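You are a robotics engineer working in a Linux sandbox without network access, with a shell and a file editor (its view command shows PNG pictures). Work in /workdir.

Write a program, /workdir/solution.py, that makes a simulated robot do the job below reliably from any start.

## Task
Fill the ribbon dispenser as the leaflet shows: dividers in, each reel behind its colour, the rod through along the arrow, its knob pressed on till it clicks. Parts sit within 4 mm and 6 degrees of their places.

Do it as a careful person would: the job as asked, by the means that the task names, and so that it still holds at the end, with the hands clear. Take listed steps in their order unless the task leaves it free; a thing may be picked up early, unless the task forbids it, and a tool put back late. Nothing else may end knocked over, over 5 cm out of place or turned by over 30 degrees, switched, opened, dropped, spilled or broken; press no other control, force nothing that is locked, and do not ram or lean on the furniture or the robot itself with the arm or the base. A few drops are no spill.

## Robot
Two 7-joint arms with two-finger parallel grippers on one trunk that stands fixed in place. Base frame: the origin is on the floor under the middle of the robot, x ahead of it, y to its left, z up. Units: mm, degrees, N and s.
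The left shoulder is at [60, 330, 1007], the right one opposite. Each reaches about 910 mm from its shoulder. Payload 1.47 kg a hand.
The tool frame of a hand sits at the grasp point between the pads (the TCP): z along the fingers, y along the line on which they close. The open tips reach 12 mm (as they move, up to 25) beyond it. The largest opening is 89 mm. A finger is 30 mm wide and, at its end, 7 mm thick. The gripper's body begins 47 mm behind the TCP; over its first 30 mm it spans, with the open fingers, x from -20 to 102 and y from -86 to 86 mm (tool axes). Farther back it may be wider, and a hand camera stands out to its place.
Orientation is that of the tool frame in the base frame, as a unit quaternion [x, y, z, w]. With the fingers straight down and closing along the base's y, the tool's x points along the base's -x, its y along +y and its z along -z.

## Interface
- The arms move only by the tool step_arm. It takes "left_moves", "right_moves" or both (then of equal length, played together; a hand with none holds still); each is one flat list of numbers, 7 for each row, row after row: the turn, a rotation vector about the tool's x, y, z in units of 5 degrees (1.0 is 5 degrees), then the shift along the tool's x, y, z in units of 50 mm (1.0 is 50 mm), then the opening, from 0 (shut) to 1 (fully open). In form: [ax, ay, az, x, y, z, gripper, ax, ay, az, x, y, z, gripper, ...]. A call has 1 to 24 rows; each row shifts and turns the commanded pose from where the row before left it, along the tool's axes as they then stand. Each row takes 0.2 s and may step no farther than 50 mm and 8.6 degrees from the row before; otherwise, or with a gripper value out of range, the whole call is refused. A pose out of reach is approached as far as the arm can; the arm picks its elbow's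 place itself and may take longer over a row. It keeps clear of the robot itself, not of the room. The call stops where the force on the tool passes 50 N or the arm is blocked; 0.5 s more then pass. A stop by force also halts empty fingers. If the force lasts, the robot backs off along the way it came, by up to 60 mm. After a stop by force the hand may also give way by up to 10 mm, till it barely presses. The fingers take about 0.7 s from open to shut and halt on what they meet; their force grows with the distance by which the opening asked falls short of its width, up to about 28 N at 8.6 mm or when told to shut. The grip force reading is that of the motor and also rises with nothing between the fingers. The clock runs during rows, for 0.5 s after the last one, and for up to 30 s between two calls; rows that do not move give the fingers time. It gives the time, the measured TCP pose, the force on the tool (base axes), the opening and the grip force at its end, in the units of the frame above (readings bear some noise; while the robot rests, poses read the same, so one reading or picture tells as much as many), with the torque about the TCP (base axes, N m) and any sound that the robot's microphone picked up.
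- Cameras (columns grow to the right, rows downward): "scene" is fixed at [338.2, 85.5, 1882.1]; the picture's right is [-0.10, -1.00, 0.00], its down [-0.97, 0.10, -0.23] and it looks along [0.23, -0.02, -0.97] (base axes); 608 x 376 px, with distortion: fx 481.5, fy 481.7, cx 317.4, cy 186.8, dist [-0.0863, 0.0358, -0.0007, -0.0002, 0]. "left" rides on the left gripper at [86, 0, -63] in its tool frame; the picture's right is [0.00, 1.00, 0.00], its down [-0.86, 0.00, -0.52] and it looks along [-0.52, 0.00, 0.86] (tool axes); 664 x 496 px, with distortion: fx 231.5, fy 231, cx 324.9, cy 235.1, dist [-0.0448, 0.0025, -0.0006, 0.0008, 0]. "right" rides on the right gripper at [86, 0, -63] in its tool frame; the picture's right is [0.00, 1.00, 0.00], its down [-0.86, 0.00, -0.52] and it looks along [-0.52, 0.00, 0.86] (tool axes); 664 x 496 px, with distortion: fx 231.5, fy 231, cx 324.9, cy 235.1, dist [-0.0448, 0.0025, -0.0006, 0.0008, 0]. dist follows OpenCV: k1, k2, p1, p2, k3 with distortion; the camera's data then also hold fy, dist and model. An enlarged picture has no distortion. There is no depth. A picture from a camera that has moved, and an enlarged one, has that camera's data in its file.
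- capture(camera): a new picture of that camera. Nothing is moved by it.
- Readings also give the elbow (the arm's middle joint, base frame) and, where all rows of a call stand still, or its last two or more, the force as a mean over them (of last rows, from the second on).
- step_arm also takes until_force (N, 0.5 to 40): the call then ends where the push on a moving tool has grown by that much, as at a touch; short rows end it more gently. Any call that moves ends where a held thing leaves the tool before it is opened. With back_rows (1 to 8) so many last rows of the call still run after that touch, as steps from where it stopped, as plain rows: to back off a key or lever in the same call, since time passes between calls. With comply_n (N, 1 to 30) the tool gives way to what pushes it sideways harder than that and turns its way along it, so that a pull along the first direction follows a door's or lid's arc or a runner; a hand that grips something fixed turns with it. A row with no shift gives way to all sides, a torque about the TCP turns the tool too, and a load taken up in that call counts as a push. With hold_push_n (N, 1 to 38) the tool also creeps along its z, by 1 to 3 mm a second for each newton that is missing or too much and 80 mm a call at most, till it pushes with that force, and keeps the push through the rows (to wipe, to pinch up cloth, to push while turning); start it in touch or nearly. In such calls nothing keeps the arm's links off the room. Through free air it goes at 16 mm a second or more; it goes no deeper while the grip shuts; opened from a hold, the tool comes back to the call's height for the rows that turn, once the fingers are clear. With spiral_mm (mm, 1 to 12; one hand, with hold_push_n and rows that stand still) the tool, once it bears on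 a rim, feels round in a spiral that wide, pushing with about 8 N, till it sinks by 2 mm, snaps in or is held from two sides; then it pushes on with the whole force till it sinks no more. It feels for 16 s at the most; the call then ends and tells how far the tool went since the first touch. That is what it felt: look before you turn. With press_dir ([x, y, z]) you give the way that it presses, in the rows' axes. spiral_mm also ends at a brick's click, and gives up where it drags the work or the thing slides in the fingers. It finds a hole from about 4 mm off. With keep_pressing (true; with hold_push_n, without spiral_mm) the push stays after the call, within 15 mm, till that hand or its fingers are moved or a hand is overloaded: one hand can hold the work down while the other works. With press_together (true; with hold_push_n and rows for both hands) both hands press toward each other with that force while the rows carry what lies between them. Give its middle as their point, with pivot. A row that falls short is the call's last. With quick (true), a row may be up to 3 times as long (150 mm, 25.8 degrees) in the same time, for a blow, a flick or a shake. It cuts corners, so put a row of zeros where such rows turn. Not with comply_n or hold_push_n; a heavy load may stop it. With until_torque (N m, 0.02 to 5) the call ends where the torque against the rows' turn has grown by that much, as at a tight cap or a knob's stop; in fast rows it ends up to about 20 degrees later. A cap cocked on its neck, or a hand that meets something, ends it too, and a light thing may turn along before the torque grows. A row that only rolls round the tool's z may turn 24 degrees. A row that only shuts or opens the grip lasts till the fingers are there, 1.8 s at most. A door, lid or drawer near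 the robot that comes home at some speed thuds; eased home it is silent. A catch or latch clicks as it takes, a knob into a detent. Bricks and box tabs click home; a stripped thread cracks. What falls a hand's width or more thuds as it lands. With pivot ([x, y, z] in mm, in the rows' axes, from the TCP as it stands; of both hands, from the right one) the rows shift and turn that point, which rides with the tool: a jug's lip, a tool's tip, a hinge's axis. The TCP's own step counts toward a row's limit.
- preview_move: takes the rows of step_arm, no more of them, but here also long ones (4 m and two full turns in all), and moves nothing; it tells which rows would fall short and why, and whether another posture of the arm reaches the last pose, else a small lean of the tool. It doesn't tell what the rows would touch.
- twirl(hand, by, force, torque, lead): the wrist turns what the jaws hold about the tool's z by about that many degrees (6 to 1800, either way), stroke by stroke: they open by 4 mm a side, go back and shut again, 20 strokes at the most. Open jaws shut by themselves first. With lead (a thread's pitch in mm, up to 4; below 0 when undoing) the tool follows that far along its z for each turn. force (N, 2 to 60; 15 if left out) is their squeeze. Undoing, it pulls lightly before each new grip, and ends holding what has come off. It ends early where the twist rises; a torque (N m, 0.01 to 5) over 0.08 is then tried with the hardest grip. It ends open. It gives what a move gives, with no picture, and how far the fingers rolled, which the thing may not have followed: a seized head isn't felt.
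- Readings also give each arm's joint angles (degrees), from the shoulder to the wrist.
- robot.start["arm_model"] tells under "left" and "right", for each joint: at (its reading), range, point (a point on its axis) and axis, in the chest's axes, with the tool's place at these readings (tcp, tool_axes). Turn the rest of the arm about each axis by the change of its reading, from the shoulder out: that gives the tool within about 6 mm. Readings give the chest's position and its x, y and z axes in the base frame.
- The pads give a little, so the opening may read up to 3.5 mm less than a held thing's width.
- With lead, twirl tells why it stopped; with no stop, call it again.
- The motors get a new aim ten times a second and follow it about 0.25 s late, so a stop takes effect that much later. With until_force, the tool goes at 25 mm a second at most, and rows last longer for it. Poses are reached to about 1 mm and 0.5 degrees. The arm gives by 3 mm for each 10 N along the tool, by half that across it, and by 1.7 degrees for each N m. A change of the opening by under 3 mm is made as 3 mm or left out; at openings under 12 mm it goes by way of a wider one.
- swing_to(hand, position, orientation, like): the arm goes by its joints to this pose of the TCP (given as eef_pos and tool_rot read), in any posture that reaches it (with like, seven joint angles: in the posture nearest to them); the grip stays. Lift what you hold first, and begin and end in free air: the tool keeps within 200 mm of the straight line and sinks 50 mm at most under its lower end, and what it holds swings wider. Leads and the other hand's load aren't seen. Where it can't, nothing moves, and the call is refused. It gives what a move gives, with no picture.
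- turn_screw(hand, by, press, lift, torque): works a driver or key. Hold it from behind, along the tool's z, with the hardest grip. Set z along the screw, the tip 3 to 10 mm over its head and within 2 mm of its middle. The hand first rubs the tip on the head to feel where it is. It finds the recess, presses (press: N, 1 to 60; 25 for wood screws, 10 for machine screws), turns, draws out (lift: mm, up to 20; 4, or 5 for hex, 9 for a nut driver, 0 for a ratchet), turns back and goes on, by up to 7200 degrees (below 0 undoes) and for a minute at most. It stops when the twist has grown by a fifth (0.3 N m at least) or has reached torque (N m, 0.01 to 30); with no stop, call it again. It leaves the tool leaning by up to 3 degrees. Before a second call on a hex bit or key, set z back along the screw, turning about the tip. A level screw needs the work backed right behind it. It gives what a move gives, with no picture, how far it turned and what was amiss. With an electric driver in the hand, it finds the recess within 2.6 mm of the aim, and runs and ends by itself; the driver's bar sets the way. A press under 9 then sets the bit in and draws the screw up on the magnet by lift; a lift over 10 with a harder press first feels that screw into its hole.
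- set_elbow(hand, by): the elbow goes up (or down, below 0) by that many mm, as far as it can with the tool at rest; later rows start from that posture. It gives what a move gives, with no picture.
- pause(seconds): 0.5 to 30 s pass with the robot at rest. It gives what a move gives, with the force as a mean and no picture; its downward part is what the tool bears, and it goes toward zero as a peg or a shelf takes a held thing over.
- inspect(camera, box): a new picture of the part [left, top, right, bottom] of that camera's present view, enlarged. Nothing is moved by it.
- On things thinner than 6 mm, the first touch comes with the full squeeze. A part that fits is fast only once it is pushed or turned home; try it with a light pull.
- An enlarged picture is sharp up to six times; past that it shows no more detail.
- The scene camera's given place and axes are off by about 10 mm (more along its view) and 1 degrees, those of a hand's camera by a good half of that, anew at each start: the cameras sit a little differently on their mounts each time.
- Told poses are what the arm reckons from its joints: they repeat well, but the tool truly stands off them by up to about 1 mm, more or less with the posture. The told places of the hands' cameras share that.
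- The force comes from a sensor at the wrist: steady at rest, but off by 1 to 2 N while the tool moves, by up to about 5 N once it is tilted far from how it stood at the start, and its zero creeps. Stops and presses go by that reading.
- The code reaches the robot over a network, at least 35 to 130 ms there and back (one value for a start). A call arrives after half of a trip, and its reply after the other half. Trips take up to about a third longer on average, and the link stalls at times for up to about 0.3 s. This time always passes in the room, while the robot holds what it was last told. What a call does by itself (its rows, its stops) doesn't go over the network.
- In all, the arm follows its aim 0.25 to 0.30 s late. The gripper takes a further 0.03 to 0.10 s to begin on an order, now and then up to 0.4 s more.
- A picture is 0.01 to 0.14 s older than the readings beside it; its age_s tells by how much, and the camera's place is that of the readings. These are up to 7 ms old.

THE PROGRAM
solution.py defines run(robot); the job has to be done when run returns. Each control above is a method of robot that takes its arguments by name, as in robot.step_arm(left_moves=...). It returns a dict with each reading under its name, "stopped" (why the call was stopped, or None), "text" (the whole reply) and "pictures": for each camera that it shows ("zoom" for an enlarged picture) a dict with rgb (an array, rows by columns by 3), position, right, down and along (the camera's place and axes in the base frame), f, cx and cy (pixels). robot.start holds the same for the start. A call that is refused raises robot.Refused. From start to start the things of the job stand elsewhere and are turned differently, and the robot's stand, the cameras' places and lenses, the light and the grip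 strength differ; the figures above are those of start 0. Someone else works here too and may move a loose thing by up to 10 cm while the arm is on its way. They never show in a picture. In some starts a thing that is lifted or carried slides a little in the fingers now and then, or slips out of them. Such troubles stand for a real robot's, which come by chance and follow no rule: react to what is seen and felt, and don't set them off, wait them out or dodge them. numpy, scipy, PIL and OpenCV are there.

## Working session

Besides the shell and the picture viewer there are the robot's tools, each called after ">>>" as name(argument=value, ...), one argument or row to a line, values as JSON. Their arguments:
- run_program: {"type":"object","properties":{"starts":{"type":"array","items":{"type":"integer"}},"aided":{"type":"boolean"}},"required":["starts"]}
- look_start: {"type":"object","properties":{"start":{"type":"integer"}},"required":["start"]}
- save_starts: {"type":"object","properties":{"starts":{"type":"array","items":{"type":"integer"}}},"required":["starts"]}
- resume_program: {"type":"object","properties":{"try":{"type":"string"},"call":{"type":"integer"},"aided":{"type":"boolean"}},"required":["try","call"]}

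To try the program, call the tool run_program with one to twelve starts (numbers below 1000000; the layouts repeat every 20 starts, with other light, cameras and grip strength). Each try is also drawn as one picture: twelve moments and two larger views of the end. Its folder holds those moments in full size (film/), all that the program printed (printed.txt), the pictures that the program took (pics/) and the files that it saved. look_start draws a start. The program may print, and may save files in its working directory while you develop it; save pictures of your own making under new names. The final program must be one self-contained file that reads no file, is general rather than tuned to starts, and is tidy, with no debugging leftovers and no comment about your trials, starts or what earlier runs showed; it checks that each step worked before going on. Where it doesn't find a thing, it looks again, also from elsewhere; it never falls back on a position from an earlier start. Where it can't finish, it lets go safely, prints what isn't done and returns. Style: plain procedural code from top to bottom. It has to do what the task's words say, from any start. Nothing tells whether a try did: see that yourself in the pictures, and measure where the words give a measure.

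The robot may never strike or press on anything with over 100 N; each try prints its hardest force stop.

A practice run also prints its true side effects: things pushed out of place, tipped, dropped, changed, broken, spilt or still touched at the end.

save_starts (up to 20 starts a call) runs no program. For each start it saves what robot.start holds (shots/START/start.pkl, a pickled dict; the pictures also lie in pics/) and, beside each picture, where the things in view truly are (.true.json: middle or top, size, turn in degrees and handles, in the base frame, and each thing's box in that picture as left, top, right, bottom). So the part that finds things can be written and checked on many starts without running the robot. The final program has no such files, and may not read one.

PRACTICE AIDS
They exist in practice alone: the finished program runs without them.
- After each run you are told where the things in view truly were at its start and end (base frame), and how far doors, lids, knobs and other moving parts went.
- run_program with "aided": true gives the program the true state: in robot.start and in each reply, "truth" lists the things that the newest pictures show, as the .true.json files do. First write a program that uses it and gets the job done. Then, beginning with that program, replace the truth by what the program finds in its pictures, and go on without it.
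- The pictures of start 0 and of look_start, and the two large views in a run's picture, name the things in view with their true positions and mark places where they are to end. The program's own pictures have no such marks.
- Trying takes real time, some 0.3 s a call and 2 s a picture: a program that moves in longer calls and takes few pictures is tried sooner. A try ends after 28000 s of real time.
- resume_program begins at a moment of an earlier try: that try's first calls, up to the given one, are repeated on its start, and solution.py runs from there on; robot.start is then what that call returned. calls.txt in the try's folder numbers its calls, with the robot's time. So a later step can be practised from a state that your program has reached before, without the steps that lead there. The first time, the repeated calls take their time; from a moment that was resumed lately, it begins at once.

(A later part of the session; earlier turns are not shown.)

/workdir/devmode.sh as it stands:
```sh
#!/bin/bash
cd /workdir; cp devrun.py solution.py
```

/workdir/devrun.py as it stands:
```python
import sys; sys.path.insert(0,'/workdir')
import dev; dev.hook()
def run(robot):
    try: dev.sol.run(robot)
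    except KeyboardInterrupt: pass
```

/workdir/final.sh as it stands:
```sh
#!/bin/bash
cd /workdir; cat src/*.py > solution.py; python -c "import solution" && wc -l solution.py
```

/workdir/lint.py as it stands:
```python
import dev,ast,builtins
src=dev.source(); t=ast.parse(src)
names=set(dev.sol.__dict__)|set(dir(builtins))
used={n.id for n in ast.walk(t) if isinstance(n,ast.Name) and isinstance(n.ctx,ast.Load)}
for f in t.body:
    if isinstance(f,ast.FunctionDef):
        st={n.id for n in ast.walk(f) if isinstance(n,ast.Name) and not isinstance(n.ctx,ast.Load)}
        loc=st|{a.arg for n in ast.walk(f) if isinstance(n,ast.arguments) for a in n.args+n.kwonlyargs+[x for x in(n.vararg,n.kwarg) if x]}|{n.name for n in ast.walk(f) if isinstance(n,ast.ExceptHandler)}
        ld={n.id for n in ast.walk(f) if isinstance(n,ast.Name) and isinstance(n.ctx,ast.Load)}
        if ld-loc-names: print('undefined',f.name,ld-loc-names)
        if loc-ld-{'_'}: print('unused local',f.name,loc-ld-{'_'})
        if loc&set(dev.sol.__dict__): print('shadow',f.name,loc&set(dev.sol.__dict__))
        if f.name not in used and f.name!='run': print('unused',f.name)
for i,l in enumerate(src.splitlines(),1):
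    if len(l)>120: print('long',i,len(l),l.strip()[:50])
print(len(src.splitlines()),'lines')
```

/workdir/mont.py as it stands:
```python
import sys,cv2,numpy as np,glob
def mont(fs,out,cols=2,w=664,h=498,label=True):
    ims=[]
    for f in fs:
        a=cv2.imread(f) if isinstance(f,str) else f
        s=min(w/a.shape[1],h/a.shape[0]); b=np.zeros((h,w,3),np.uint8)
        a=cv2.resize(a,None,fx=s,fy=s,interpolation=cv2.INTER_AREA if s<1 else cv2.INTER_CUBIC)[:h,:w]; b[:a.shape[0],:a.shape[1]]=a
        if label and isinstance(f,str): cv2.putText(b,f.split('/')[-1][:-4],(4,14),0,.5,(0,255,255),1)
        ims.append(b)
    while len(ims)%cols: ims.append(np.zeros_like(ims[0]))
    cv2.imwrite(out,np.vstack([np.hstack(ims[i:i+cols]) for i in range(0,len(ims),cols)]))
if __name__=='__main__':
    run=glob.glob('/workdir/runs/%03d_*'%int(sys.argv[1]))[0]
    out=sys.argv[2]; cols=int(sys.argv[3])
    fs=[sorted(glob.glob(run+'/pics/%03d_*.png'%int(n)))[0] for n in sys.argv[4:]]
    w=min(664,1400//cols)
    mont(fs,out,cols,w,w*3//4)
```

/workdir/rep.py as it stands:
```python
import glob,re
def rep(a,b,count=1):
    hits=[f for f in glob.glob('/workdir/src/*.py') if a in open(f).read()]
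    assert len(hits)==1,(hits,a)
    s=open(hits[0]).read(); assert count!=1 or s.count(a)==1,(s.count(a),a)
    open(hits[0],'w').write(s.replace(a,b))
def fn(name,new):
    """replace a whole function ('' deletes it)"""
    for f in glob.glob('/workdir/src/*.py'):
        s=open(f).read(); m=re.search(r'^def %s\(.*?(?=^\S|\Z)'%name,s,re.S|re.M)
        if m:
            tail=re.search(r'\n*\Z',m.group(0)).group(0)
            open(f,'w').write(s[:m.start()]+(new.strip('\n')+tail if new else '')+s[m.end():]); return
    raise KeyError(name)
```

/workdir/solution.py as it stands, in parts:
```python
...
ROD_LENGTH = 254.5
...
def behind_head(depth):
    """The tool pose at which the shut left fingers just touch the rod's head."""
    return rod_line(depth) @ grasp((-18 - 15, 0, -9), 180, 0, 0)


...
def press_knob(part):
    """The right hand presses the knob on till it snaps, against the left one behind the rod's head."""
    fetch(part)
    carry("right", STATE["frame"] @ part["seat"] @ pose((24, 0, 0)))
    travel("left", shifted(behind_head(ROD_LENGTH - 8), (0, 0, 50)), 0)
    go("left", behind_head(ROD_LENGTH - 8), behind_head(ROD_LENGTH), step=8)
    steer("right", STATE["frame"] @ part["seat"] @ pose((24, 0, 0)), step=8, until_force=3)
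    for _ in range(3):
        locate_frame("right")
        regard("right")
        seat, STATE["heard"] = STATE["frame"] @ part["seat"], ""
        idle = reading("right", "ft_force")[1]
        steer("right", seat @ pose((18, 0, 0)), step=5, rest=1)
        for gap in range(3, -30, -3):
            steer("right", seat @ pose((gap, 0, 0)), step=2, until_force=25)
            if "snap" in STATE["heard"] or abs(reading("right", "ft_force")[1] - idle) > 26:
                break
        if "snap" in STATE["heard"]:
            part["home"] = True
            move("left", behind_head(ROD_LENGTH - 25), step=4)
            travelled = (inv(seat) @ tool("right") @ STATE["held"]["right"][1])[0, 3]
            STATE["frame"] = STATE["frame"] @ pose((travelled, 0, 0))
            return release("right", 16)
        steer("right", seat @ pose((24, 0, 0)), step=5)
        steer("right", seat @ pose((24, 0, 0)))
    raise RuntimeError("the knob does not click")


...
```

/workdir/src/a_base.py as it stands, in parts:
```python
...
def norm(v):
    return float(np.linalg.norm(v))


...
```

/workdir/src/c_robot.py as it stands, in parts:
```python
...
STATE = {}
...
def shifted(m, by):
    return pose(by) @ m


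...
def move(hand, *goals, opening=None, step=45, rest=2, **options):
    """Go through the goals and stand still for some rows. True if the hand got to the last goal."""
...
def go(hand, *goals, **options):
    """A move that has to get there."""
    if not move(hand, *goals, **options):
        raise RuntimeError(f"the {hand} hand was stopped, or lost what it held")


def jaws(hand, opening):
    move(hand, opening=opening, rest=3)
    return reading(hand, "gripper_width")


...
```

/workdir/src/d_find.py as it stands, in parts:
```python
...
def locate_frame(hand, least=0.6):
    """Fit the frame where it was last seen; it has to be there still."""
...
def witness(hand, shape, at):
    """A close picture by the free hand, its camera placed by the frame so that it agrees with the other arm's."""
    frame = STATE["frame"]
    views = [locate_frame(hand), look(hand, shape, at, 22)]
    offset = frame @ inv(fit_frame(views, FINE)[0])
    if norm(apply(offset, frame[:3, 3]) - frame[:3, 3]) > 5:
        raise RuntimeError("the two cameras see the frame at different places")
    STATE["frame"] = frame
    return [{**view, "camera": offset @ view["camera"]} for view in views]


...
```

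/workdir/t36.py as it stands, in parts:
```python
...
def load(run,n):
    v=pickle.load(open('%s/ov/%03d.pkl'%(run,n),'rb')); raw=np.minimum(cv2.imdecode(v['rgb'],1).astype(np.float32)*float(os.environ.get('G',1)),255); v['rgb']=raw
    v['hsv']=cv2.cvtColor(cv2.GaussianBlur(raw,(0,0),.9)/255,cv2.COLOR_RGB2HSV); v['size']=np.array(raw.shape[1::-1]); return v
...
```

View /workdir/runs/034_start205/film.png

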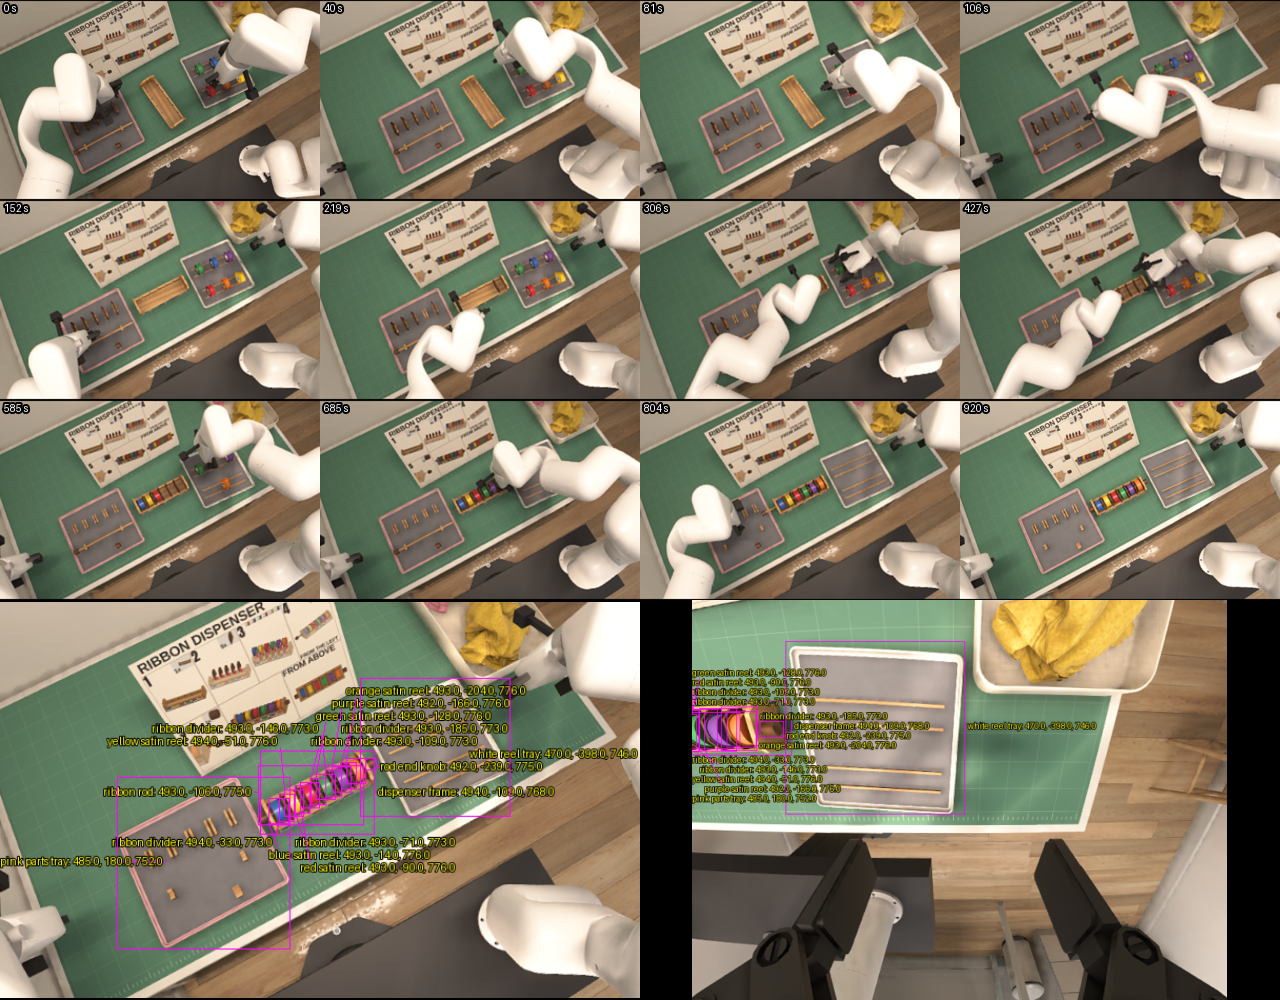

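```bash
cd /workdir && ls runs/034_start205/pics/*.png | sed -n '14,24p' | xargs -n1 basename | tr '\n' ' '; grep -h -B2 -A2 -E "passed 50|force on the tool pass" runs/025_start120/log.txt runs/030_start122/log.txt | sed -E 's/ j \[.*\]//' | cut -c1-220; python3 - <<'E'
from mont import mont
import glob,json
fs=[f for f in sorted(glob.glob('runs/034_start205/pics/*_zoom.png')) if 60<=int(f.split('/')[-1][:3])<=80]
for f in fs: print(f[-12:],json.load(open(f[:-3]+'json')).get('position'))
mont(fs[:6],'my/a1.png',3,400,300)
E
```

```text
036_zoom.png 042_zoom.png 048_zoom.png 049_zoom.png 052_zoom.png 056_zoom.png 057_zoom.png 059_zoom.png 063_zoom.png 068_zoom.png 074_zoom.png  fit57 witness FRAME pics [236, 237] q0.93 [539.1 28.7 776.0|-0.2 0.1 -90.0] moved [-0.06 0.12 -0.07|-0.00 0.01 -0.06] vs truth [0.1 0.7 0. ] yaw -90.0 tilt 0
 fit58 regard DIVIDER pics [237] q0.82 [539.0 -10.3 821.5|0.2 0.2 -90.0] moved [0.31 -0.88 -0.24|0.46 -0.05 0.01] vs truth [ 0.1 -0.3 -0.5] yaw -90.0 tilt 0
   ! call 238 stopped in row 7 (left hand): the force on the tool passed its limit at 50 N (the readings are from after the stop); the commanded pose is now the measured one []
 c238 insert_divider l: [534.4 -11.9 823.1] h-0 err [ 0.3  -2.87  9.09] [-0.41 -0.1   0.08] w 4.1 F [0.7, 0.1, 1.4] STOP
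   ! call 239 stopped in row 2 (left hand): the force on the tool changed by as much as was asked; the commanded pose now lies on the row's line, as far along as the tool got []
--
 c797 take l: [405.5  70.6 803.9] h89 err [-0.32  0.47  0.02] [-0.03  0.22 -0.24] w 74.9 F [-0.3, -0.4, 0.8] 
 c798 take l: [405.6  70.  763.9] h89 err [ 0.12 -0.14  0.02] [ 0.3  -0.15  0.28] w 74.9 F [-0.6, -0.5, 0.6] 
   ! call 799 stopped in row 1 (left hand): the force on the tool passed its limit at 50 N (the readings are from after the stop); the commanded pose is now the measured one []
 c799 take l: [406.9  70.1 769.1] h89  w 32.6 F [-2.0, 0.5, 3.1] STOP
 c800 carry l: [408.   70.5 857.8] h89 err [ 1.1   0.4  -0.32] [-0.08 -0.19  0.22] w 0.0 F [-0.6, -0.5, 0.6] 
063_zoom.png [435.2, 102.2, 932.1]
068_zoom.png [476.0, 229.4, 1104.4]
074_zoom.png [475.8, -228.9, 1105.0]
079_zoom.png [545.2, -99.3, 963.3]
```

View /workdir/my/a1.png

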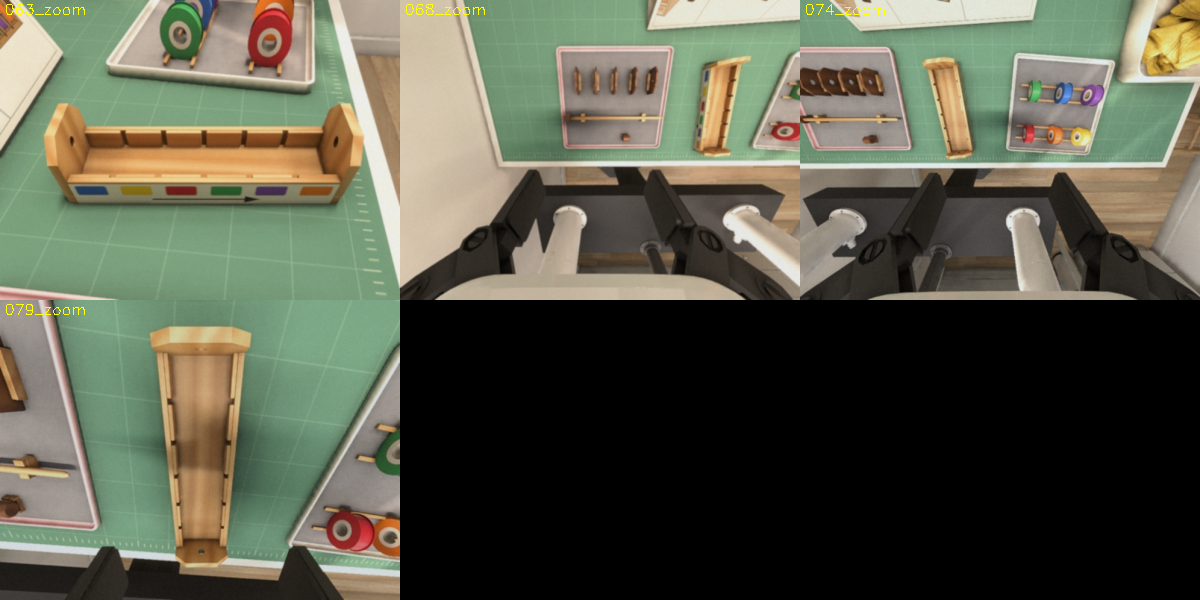

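```bash
cd /workdir && python3 - <<'E'
from rep import *
rep('''    locate_frame(hand)
    frame = STATE["frame"]
    go(hand, shifted(frame @ grip, (0, 0, 50)), rest=1)
    if not move(hand, frame @ grip, step=10, until_force=5) or abs(jaws(hand, 0) - 74) > 3:''','''    locate_frame(hand)
    frame = STATE["frame"]
    go(hand, shifted(frame @ grip, (0, 0, 55)))
    locate_frame(hand)
    if norm((STATE["frame"] - frame)[:2, 3]) > 4:
        raise RuntimeError("the frame has been moved")
    if not move(hand, frame @ grip, step=10, until_force=5) or abs(jaws(hand, 63) - 74) > 3:''')
E
python3 lint.py; echo '{"stop":"insert_divider"}' > inject.json; ./devmode.sh
```

```text
1639 lines
```

>>> run_program(
  starts=[205,145,203,151,160,167],
  aided=true,
)

```text
start 205: the program ran to its end; ended at 154 s after 108 calls; force stops 0; side effects: none; picture: runs/035_start205/film.png
truly, at the start (base frame, mm): dispenser frame middle [461.0, -109.0, 768.0], turned -173.0 degrees; ribbon divider middle [537.0, 276.0, 768.0], turned -90.0 degrees; ribbon divider middle [537.0, 228.0, 768.0], turned -90.0 degrees; ribbon divider middle [537.0, 180.0, 768.0], turned -90.0 degrees; ribbon divider middle [537.0, 132.0, 768.0], turned -90.0 degrees; ribbon divider middle [537.0, 84.0, 768.0], turned -90.0 degrees; blue satin reel middle [510.0, -401.0, 771.0], turned 176.0 degrees; yellow satin reel middle [395.0, -468.0, 771.0], turned 176.0 degrees; red satin reel middle [405.0, -318.0, 771.0], turned 176.0 degrees; green satin reel middle [515.0, -326.0, 771.0], turned 176.0 degrees; purple satin reel middle [505.0, -475.0, 771.0], turned 176.0 degrees; orange satin reel middle [400.0, -393.0, 771.0], turned 176.0 degrees; ribbon rod middle [444.0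, 180.0, 763.0], turned 0.0 degrees; rod end knob middle [385.0, 140.0, 762.0], turned -82.0 degrees; pink parts tray middle [485.0, 180.0, 752.0], turned -90.0 degrees; white reel tray middle [470.0, -398.0, 746.0], turned -94.0 degrees
truly, at the end (base frame, mm): dispenser frame middle [494.0, -118.0, 768.0], turned -90.0 degrees; ribbon divider middle [537.0, 276.0, 768.0], turned -90.0 degrees; ribbon divider middle [537.0, 228.0, 768.0], turned -90.0 degrees; ribbon divider middle [537.0, 180.0, 768.0], turned -90.0 degrees; ribbon divider middle [537.0, 132.0, 768.0], turned -90.0 degrees; ribbon divider middle [537.0, 84.0, 768.0], turned -90.0 degrees; blue satin reel middle [510.0, -401.0, 771.0], turned 176.0 degrees; yellow satin reel middle [395.0, -468.0, 771.0], turned 176.0 degrees; red satin reel middle [405.0, -318.0, 771.0], turned 176.0 degrees; green satin reel middle [515.0, -326.0, 771.0], turned 176.0 degrees; purple satin reel middle [505.0, -475.0, 771.0], turned 176.0 degrees; orange satin reel middle [400.0, -393.0, 771.0], turned 176.0 degrees; ribbon rod middle [444.0, 180.0, 763.0], turned 0.0 degrees; rod end knob middle [385.0, 140.0, 762.0], turned -82.0 degrees; pink parts tray middle [485.0, 180.0, 752.0], turned -90.0 degrees; white reel tray middle [470.0, -398.0, 746.0], turned -94.0 degrees
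Trouble: the frame is not where it was.
(dev stop)

start 145: the program ran to its end; ended at 125 s after 81 calls; force stops 0; side effects: none; picture: runs/035_start145/film.png
truly, at the start (base frame, mm): dispenser frame middle [461.0, -109.0, 768.0], turned -173.0 degrees; ribbon divider middle [537.0, 276.0, 768.0], turned -90.0 degrees; ribbon divider middle [537.0, 228.0, 768.0], turned -90.0 degrees; ribbon divider middle [537.0, 180.0, 768.0], turned -90.0 degrees; ribbon divider middle [537.0, 132.0, 768.0], turned -90.0 degrees; ribbon divider middle [537.0, 84.0, 768.0], turned -90.0 degrees; blue satin reel middle [509.0, -401.0, 771.0], turned 176.0 degrees; yellow satin reel middle [395.0, -468.0, 771.0], turned 176.0 degrees; red satin reel middle [405.0, -319.0, 771.0], turned 176.0 degrees; green satin reel middle [514.0, -326.0, 771.0], turned 176.0 degrees; purple satin reel middle [504.0, -476.0, 771.0], turned 176.0 degrees; orange satin reel middle [400.0, -393.0, 771.0], turned 176.0 degrees; ribbon rod middle [444.0, 180.0, 763.0], turned 0.0 degrees; rod end knob middle [385.0, 140.0, 762.0], turned -82.0 degrees; white reel tray middle [470.0, -398.0, 746.0], turned -94.0 degrees; pink parts tray middle [485.0, 180.0, 752.0], turned -90.0 degrees
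truly, at the end (base frame, mm): dispenser frame middle [495.0, -122.0, 768.0], turned -90.0 degrees; ribbon divider middle [537.0, 276.0, 768.0], turned -90.0 degrees; ribbon divider middle [537.0, 228.0, 768.0], turned -90.0 degrees; ribbon divider middle [537.0, 180.0, 768.0], turned -90.0 degrees; ribbon divider middle [537.0, 132.0, 768.0], turned -90.0 degrees; ribbon divider middle [537.0, 84.0, 768.0], turned -90.0 degrees; blue satin reel middle [509.0, -401.0, 771.0], turned 176.0 degrees; yellow satin reel middle [395.0, -468.0, 771.0], turned 176.0 degrees; red satin reel middle [405.0, -319.0, 771.0], turned 176.0 degrees; green satin reel middle [514.0, -326.0, 771.0], turned 176.0 degrees; purple satin reel middle [504.0, -476.0, 771.0], turned 176.0 degrees; orange satin reel middle [400.0, -393.0, 771.0], turned 176.0 degrees; ribbon rod middle [444.0, 180.0, 763.0], turned 0.0 degrees; rod end knob middle [385.0, 140.0, 762.0], turned -82.0 degrees; pink parts tray middle [485.0, 180.0, 752.0], turned -90.0 degrees; white reel tray middle [470.0, -398.0, 746.0], turned -94.0 degrees
(dev stop)

start 203: the program ran to its end; ended at 134 s after 89 calls; force stops 0; side effects: none; picture: runs/035_start203/film.png
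truly, at the start (base frame, mm): dispenser frame middle [538.0, -88.0, 768.0], turned 14.0 degrees; ribbon divider middle [637.0, 276.0, 768.0], turned -90.0 degrees; ribbon divider middle [637.0, 228.0, 768.0], turned -90.0 degrees; ribbon divider middle [637.0, 180.0, 768.0], turned -90.0 degrees; ribbon divider middle [637.0, 132.0, 768.0], turned -90.0 degrees; ribbon divider middle [637.0, 84.0, 768.0], turned -90.0 degrees; blue satin reel middle [620.0, -410.0, 771.0], turned -180.0 degrees; yellow satin reel middle [510.0, -485.0, 771.0], turned -180.0 degrees; red satin reel middle [510.0, -335.0, 771.0], turned 180.0 degrees; green satin reel middle [620.0, -335.0, 771.0], turned 180.0 degrees; purple satin reel middle [620.0, -485.0, 771.0], turned -180.0 degrees; orange satin reel middle [510.0, -410.0, 771.0], turned 180.0 degrees; ribbon rod middle [544.0, 180.0, 763.0], turned 0.0 degrees; rod end knob middle [485.0, 140.0, 762.0], turned -82.0 degrees; white reel tray middle [580.0, -410.0, 746.0], turned -90.0 degrees; pink parts tray middle [585.0, 180.0, 752.0], turned -90.0 degrees
truly, at the end (base frame, mm): dispenser frame middle [489.0, -126.0, 768.0], turned -90.0 degrees; ribbon divider middle [637.0, 276.0, 768.0], turned -90.0 degrees; ribbon divider middle [637.0, 228.0, 768.0], turned -90.0 degrees; ribbon divider middle [637.0, 180.0, 768.0], turned -90.0 degrees; ribbon divider middle [637.0, 132.0, 768.0], turned -90.0 degrees; ribbon divider middle [637.0, 84.0, 768.0], turned -90.0 degrees; blue satin reel middle [620.0, -410.0, 771.0], turned -180.0 degrees; yellow satin reel middle [510.0, -485.0, 771.0], turned -180.0 degrees; red satin reel middle [510.0, -335.0, 771.0], turned 180.0 degrees; green satin reel middle [620.0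, -335.0, 771.0], turned 180.0 degrees; purple satin reel middle [620.0, -485.0, 771.0], turned -180.0 degrees; orange satin reel middle [510.0, -410.0, 771.0], turned 180.0 degrees; ribbon rod middle [544.0, 180.0, 763.0], turned 0.0 degrees; rod end knob middle [485.0, 140.0, 762.0], turned -82.0 degrees; pink parts tray middle [585.0, 180.0, 752.0], turned -90.0 degrees; white reel tray middle [580.0, -410.0, 746.0], turned -90.0 degrees
(dev stop)

start 151: the program ran to its end; ended at 141 s after 92 calls; force stops 0; side effects: none; picture: runs/035_start151/film.png
truly, at the start (base frame, mm): dispenser frame middle [509.0, -53.0, 768.0], turned 50.0 degrees; ribbon divider middle [637.0, 326.0, 768.0], turned -90.0 degrees; ribbon divider middle [637.0, 278.0, 768.0], turned -90.0 degrees; ribbon divider middle [637.0, 230.0, 768.0], turned -90.0 degrees; ribbon divider middle [637.0, 182.0, 768.0], turned -90.0 degrees; ribbon divider middle [637.0, 134.0, 768.0], turned -90.0 degrees; blue satin reel middle [634.0, -337.0, 771.0], turned 180.0 degrees; yellow satin reel middle [524.0, -412.0, 771.0], turned 180.0 degrees; red satin reel middle [525.0, -262.0, 771.0], turned 180.0 degrees; green satin reel middle [635.0, -262.0, 771.0], turned 180.0 degrees; purple satin reel middle [634.0, -412.0, 771.0], turned 180.0 degrees; orange satin reel middle [524.0, -337.0, 771.0], turned 180.0 degrees; ribbon rod middle [544.0, 230.0, 763.0], turned 0.0 degrees; rod end knob middle [485.0, 190.0, 762.0], turned -82.0 degrees; pink parts tray middle [585.0, 230.0, 752.0], turned -90.0 degrees; white reel tray middle [594.0, -337.0, 746.0], turned -90.0 degrees
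truly, at the end (base frame, mm): dispenser frame middle [594.0, -63.0, 768.0], turned -90.0 degrees; ribbon divider middle [637.0, 326.0, 768.0], turned -90.0 degrees; ribbon divider middle [637.0, 278.0, 768.0], turned -90.0 degrees; ribbon divider middle [637.0, 230.0, 768.0], turned -90.0 degrees; ribbon divider middle [637.0, 182.0, 768.0], turned -90.0 degrees; ribbon divider middle [637.0, 134.0, 768.0], turned -90.0 degrees; blue satin reel middle [634.0, -337.0, 771.0], turned 180.0 degrees; yellow satin reel middle [524.0, -412.0, 771.0], turned 180.0 degrees; red satin reel middle [525.0, -262.0, 771.0], turned 180.0 degrees; green satin reel middle [635.0, -262.0, 771.0], turned 180.0 degrees; purple satin reel middle [634.0, -412.0, 771.0], turned 180.0 degrees; orange satin reel middle [524.0, -337.0, 771.0], turned 180.0 degrees; ribbon rod middle [544.0, 230.0, 763.0], turned 0.0 degrees; rod end knob middle [485.0, 190.0, 762.0], turned -82.0 degrees; pink parts tray middle [585.0, 230.0, 752.0], turned -90.0 degrees; ribbon dispenser leaflet middle [851.0, -103.0, 873.0], turned -94.0 degrees
(dev stop)

start 160: the program ran to its end; ended at 137 s after 92 calls; force stops 0; side effects: none; picture: runs/035_start160/film.png
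truly, at the start (base frame, mm): dispenser frame middle [581.0, -10.0, 768.0], turned 153.0 degrees; ribbon divider middle [687.0, 426.0, 768.0], turned -90.0 degrees; ribbon divider middle [687.0, 378.0, 768.0], turned -90.0 degrees; ribbon divider middle [687.0, 330.0, 768.0], turned -90.0 degrees; ribbon divider middle [687.0, 282.0, 768.0], turned -90.0 degrees; ribbon divider middle [687.0, 234.0, 768.0], turned -90.0 degrees; blue satin reel middle [670.0, -260.0, 771.0], turned -180.0 degrees; yellow satin reel middle [560.0, -335.0, 771.0], turned -180.0 degrees; red satin reel middle [560.0, -185.0, 771.0], turned -180.0 degrees; green satin reel middle [670.0, -185.0, 771.0], turned -180.0 degrees; purple satin reel middle [670.0, -335.0, 771.0], turned -180.0 degrees; orange satin reel middle [560.0, -260.0, 771.0], turned -180.0 degrees; ribbon rod middle [594.0, 330.0, 763.0], turned 0.0 degrees; rod end knob middle [535.0, 290.0, 762.0], turned -82.0 degrees; pink parts tray middle [635.0, 330.0, 752.0], turned -90.0 degrees; yellow t-shirt middle [800.0, -529.0, 780.0], its own corners (two of the hem, then the upper outer ends) [[787.0, -560.0, 751.0], [797.0, -502.0, 747.0], [771.0, -444.0, 746.0], [854.0, -580.0, 746.0]], the middle of its top edge [804.0, -487.0, 791.0], 17% lying open
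truly, at the end (base frame, mm): dispenser frame middle [540.0, 24.0, 768.0], turned -90.0 degrees; ribbon divider middle [687.0, 426.0, 768.0], turned -90.0 degrees; ribbon divider middle [687.0, 378.0, 768.0], turned -90.0 degrees; ribbon divider middle [687.0, 330.0, 768.0], turned -90.0 degrees; ribbon divider middle [687.0, 282.0, 768.0], turned -90.0 degrees; ribbon divider middle [687.0, 234.0, 768.0], turned -90.0 degrees; blue satin reel middle [670.0, -260.0, 771.0], turned -180.0 degrees; yellow satin reel middle [560.0, -335.0, 771.0], turned -180.0 degrees; red satin reel middle [560.0, -185.0, 771.0], turned -180.0 degrees; green satin reel middle [670.0, -185.0, 771.0], turned -180.0 degrees; purple satin reel middle [670.0, -335.0, 771.0], turned -180.0 degrees; orange satin reel middle [560.0, -260.0, 771.0], turned -180.0 degrees; ribbon rod middle [594.0, 330.0, 763.0], turned 0.0 degrees; rod end knob middle [535.0, 290.0, 762.0], turned -82.0 degrees; pink parts tray middle [635.0, 330.0, 752.0], turned -90.0 degrees; white reel tray middle [630.0, -260.0, 746.0], turned -90.0 degrees
(dev stop)

start 167: the program ran to its end; ended at 142 s after 94 calls; force stops 0; side effects: none; picture: runs/035_start167/film.png
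truly, at the start (base frame, mm): dispenser frame middle [638.0, -136.0, 768.0], turned -31.0 degrees; ribbon divider middle [737.0, 276.0, 768.0], turned -90.0 degrees; ribbon divider middle [737.0, 228.0, 768.0], turned -90.0 degrees; ribbon divider middle [737.0, 180.0, 768.0], turned -90.0 degrees; ribbon divider middle [737.0, 132.0, 768.0], turned -90.0 degrees; ribbon divider middle [737.0, 84.0, 768.0], turned -90.0 degrees; blue satin reel middle [732.0, -396.0, 771.0], turned -179.0 degrees; yellow satin reel middle [624.0, -473.0, 771.0], turned -179.0 degrees; red satin reel middle [620.0, -323.0, 771.0], turned -179.0 degrees; green satin reel middle [730.0, -321.0, 771.0], turned -179.0 degrees; purple satin reel middle [734.0, -471.0, 771.0], turned -179.0 degrees; orange satin reel middle [622.0, -398.0, 771.0], turned -179.0 degrees; ribbon rod middle [644.0, 180.0, 763.0], turned 0.0 degrees; rod end knob middle [585.0, 140.0, 762.0], turned -82.0 degrees; pink parts tray middle [685.0, 180.0, 752.0], turned -90.0 degrees
truly, at the end (base frame, mm): dispenser frame middle [589.0, -111.0, 768.0], turned -90.0 degrees; ribbon divider middle [737.0, 276.0, 768.0], turned -90.0 degrees; ribbon divider middle [737.0, 228.0, 768.0], turned -90.0 degrees; ribbon divider middle [737.0, 180.0, 768.0], turned -90.0 degrees; ribbon divider middle [737.0, 132.0, 768.0], turned -90.0 degrees; ribbon divider middle [737.0, 84.0, 768.0], turned -90.0 degrees; blue satin reel middle [732.0, -396.0, 771.0], turned -179.0 degrees; yellow satin reel middle [624.0, -473.0, 771.0], turned -179.0 degrees; red satin reel middle [620.0, -323.0, 771.0], turned -179.0 degrees; green satin reel middle [730.0, -321.0, 771.0], turned -179.0 degrees; purple satin reel middle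 [734.0, -471.0, 771.0], turned -179.0 degrees; orange satin reel middle [622.0, -398.0, 771.0], turned -179.0 degrees; ribbon rod middle [644.0, 180.0, 763.0], turned 0.0 degrees; rod end knob middle [585.0, 140.0, 762.0], turned -82.0 degrees; pink parts tray middle [685.0, 180.0, 752.0], turned -90.0 degrees; white reel tray middle [692.0, -397.0, 746.0], turned -89.0 degrees
(dev stop)
```

```bash
cd /workdir && for d in runs/035_*; do echo $d; grep -E "locate_frame:move_frame|move_frame [lr]:.* w 7[0-9]|TRUE.*frame.*was" $d/log.txt | sed -E 's/ j \[.*\]//; s/ err \[[^]]*\] \[[^]]*\]//' | cut -c1-175; done
```

```text
runs/035_start145
 fit11 locate_frame:move_frame FRAME pics [67] q0.82 [460.6 -109.1 775.9|0.1 0.1 -173.5] moved [-0.68 -1.44 -0.01|-0.00 0.06 0.15] vs truth [-0.4 -0.1 -0.1] yaw -173.0 tilt 0
 fit12 locate_frame:move_frame FRAME pics [69] q1.00 [460.8 -109.1 775.7|0.1 0.2 -173.4] moved [-0.21 0.06 -0.22|0.00 0.11 0.10] vs truth [-0.2 -0.1 -0.3] yaw -173.0 tilt 0
 c71 move_frame r: [ 460.6 -109.9  768.3] h7  w 73.9 F [0.3, 0.0, -0.1] 
 c72 move_frame r: [ 494.8 -121.8  787.3] h90 w 73.9 F [-0.4, 0.1, -2.1] 
 c73 move_frame r: [ 494.9 -122.1  768.2] h90 w 73.9 F [-0.5, 0.2, 0.3] 
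   TRUE 81 dispenser frame [495.0, -122.0, 768.0] -90.0 0 was [ 461. -109.  768.]
runs/035_start151
 fit11 locate_frame:move_frame FRAME pics [73] q0.99 [508.4 -52.9 775.6|-0.0 -0.1 50.3] moved [-0.05 0.29 -0.18|0.01 -0.07 -0.01] vs truth [-0.5  0.1 -0.4] yaw 50.0 tilt 0
 fit12 locate_frame:move_frame FRAME pics [75] q0.86 [508.4 -52.7 775.7|-0.0 -0.0 50.3] moved [0.10 0.18 0.10|0.00 0.04 -0.03] vs truth [-0.6  0.3 -0.3] yaw 50.0 tilt 0
 c77 move_frame r: [508.6 -52.5 768.8] h50  w 74.1 F [-0.3, -0.1, 0.0] 
 c79 move_frame r: [593.5 -63.6 786.6] h-90 w 74.1 F [0.0, 0.2, -2.1] 
 c80 move_frame r: [593.3 -63.2 768.7] h-90 w 74.1 F [0.4, 0.2, 0.7] 
   TRUE 86 dispenser frame [594.0, -63.0, 768.0] -90.0 0 was [509. -53. 768.]
runs/035_start160
 fit11 locate_frame:move_frame FRAME pics [74] q0.85 [579.9 -10.0 776.0|-0.1 -0.0 153.1] moved [0.23 1.02 -0.10|0.02 0.01 -0.15] vs truth [-1.1  0.   0. ] yaw 153.0 tilt 0
 fit12 locate_frame:move_frame FRAME pics [76] q0.87 [580.1 -9.7 775.8|-0.1 -0.0 153.0] moved [-0.07 -0.36 -0.19|0.02 0.00 -0.03] vs truth [-0.9  0.3 -0.2] yaw 153.0 tilt 0
 c78 move_frame r: [580.3 -10.4 768.3] h-27  w 73.9 F [-0.5, -0.2, 0.9] 
 c79 move_frame r: [539.2  24.  786.9] h90 w 73.9 F [-0.1, -0.3, -2.1] 
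 c80 move_frame r: [539.4  24.2 768.5] h90 w 73.9 F [-0.2, -0.4, -1.9] STOP
   TRUE 88 dispenser frame [540.0, 24.0, 768.0] -90.0 0 was [581. -10. 768.]
runs/035_start167
 fit10 locate_frame:move_frame FRAME pics [80] q1.00 [638.2 -137.7 776.0|-0.0 -0.0 -30.6] moved [1.16 -0.66 0.78|-0.01 -0.01 -0.11] vs truth [ 0.2 -1.7 -0. ] yaw -31.0 tilt 0
 fit11 locate_frame:move_frame FRAME pics [82] q0.98 [637.8 -137.7 776.0|-0.0 -0.1 -30.6] moved [-0.28 -0.20 0.01|-0.01 -0.04 0.03] vs truth [-0.2 -1.7 -0. ] yaw -31.0 tilt 0
 c84 move_frame r: [ 638.3 -137.8  768. ] h149  w 74.0 F [0.0, -0.3, 1.1] 
 c85 move_frame r: [ 589.  -112.4  787.6] h90 w 74.0 F [-0.2, -0.1, -2.4] 
 c86 move_frame r: [ 589.  -112.3  768.3] h90 w 74.0 F [-0.2, -0.2, -1.8] STOP
   TRUE 94 dispenser frame [589.0, -111.0, 768.0] -90.0 0 was [ 638. -136.  768.]
runs/035_start203
 fit11 locate_frame:move_frame FRAME pics [71] q0.83 [537.8 -88.3 775.9|-0.1 -0.1 13.7] moved [0.22 0.04 0.11|-0.00 -0.03 -0.03] vs truth [-0.1 -0.3 -0.1] yaw 14.0 tilt 0
 fit12 locate_frame:move_frame FRAME pics [73] q0.85 [537.4 -88.4 775.9|-0.1 -0.1 13.7] moved [-0.42 -0.00 -0.05|0.00 -0.00 -0.01] vs truth [-0.6 -0.4 -0.1] yaw 14.0 tilt 0
 c75 move_frame r: [537.4 -88.2 768.4] h14  w 74.0 F [-0.9, 0.3, 1.3] 
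 c76 move_frame r: [ 488.7 -126.6  787.2] h-90 w 74.0 F [-0.3, 0.5, -2.1] 
 c77 move_frame r: [ 489.2 -125.6  768.5] h-90 w 74.0 F [-0.5, 0.5, 1.9] 
   TRUE 83 dispenser frame [489.0, -126.0, 768.0] -90.0 0 was [538. -88. 768.]
runs/035_start205
 fit11 locate_frame:move_frame FRAME pics [67] q0.89 [460.4 -108.8 775.8|0.1 -0.0 -173.4] moved [-1.41 -1.26 -0.43|-0.00 0.04 0.04] vs truth [-0.6  0.2 -0.2] yaw -173.0 tilt 0
   TRUE 69 dispenser frame [392.0, -59.0, 768.0] -173.0 0 was [ 461. -109.  768.]
 fit12 locate_frame:move_frame FRAME pics [69] q0.00 [461.7 -109.3 775.7|0.1 -0.0 -172.4] moved [-1.24 0.68 -0.13|0.00 0.00 0.99] vs truth [ 69.7 -50.3  -0.3] yaw -173.0 tilt 
 fit13 locate_frame:move_frame FRAME pics [69] q0.00 [461.7 -109.3 775.7|0.1 -0.0 -172.4] moved [-1.24 0.68 -0.13|0.00 0.00 0.99] vs truth [ 69.7 -50.3  -0.3] yaw -173.0 tilt 
 fit16 locate_frame:move_frame FRAME pics [94] q0.92 [391.4 -59.0 776.1|0.0 -0.0 -172.9] moved [0.29 -0.24 0.23|0.01 -0.02 -0.06] vs truth [-0.6  0.   0.1] yaw -173.0 tilt 0
 fit17 locate_frame:move_frame FRAME pics [96] q0.90 [391.7 -59.1 776.2|0.0 -0.0 -172.8] moved [-0.30 0.19 0.07|0.01 0.00 0.10] vs truth [-0.3 -0.1  0.2] yaw -173.0 tilt 0
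 c98 move_frame r: [391.6 -59.3 768.3] h7  w 73.8 F [0.6, -0.1, 0.6] 
 c99 move_frame r: [ 493.4 -118.3  787.5] h90 w 73.8 F [-0.1, -0.2, -1.5] 
 c100 move_frame r: [ 493.9 -117.7  767.9] h90 w 73.8 F [1.0, -0.1, 0.9] 
   TRUE 108 dispenser frame [494.0, -118.0, 768.0] -90.0 0 was [392. -59. 768.]
```

```bash
cd /workdir && rm -f inject.json && python3 - <<'E'
from rep import *
rep('''    go("left", behind_head(ROD_LENGTH - 8), behind_head(ROD_LENGTH), step=8)
''','''    go("left", behind_head(ROD_LENGTH - 8), step=8, until_force=4)
    go("left", behind_head(ROD_LENGTH), step=8)
''')
E
python3 lint.py; ./final.sh; cp solution.py final_036.py; cp -r src src_036
```

```text
1640 lines
1640 solution.py
```

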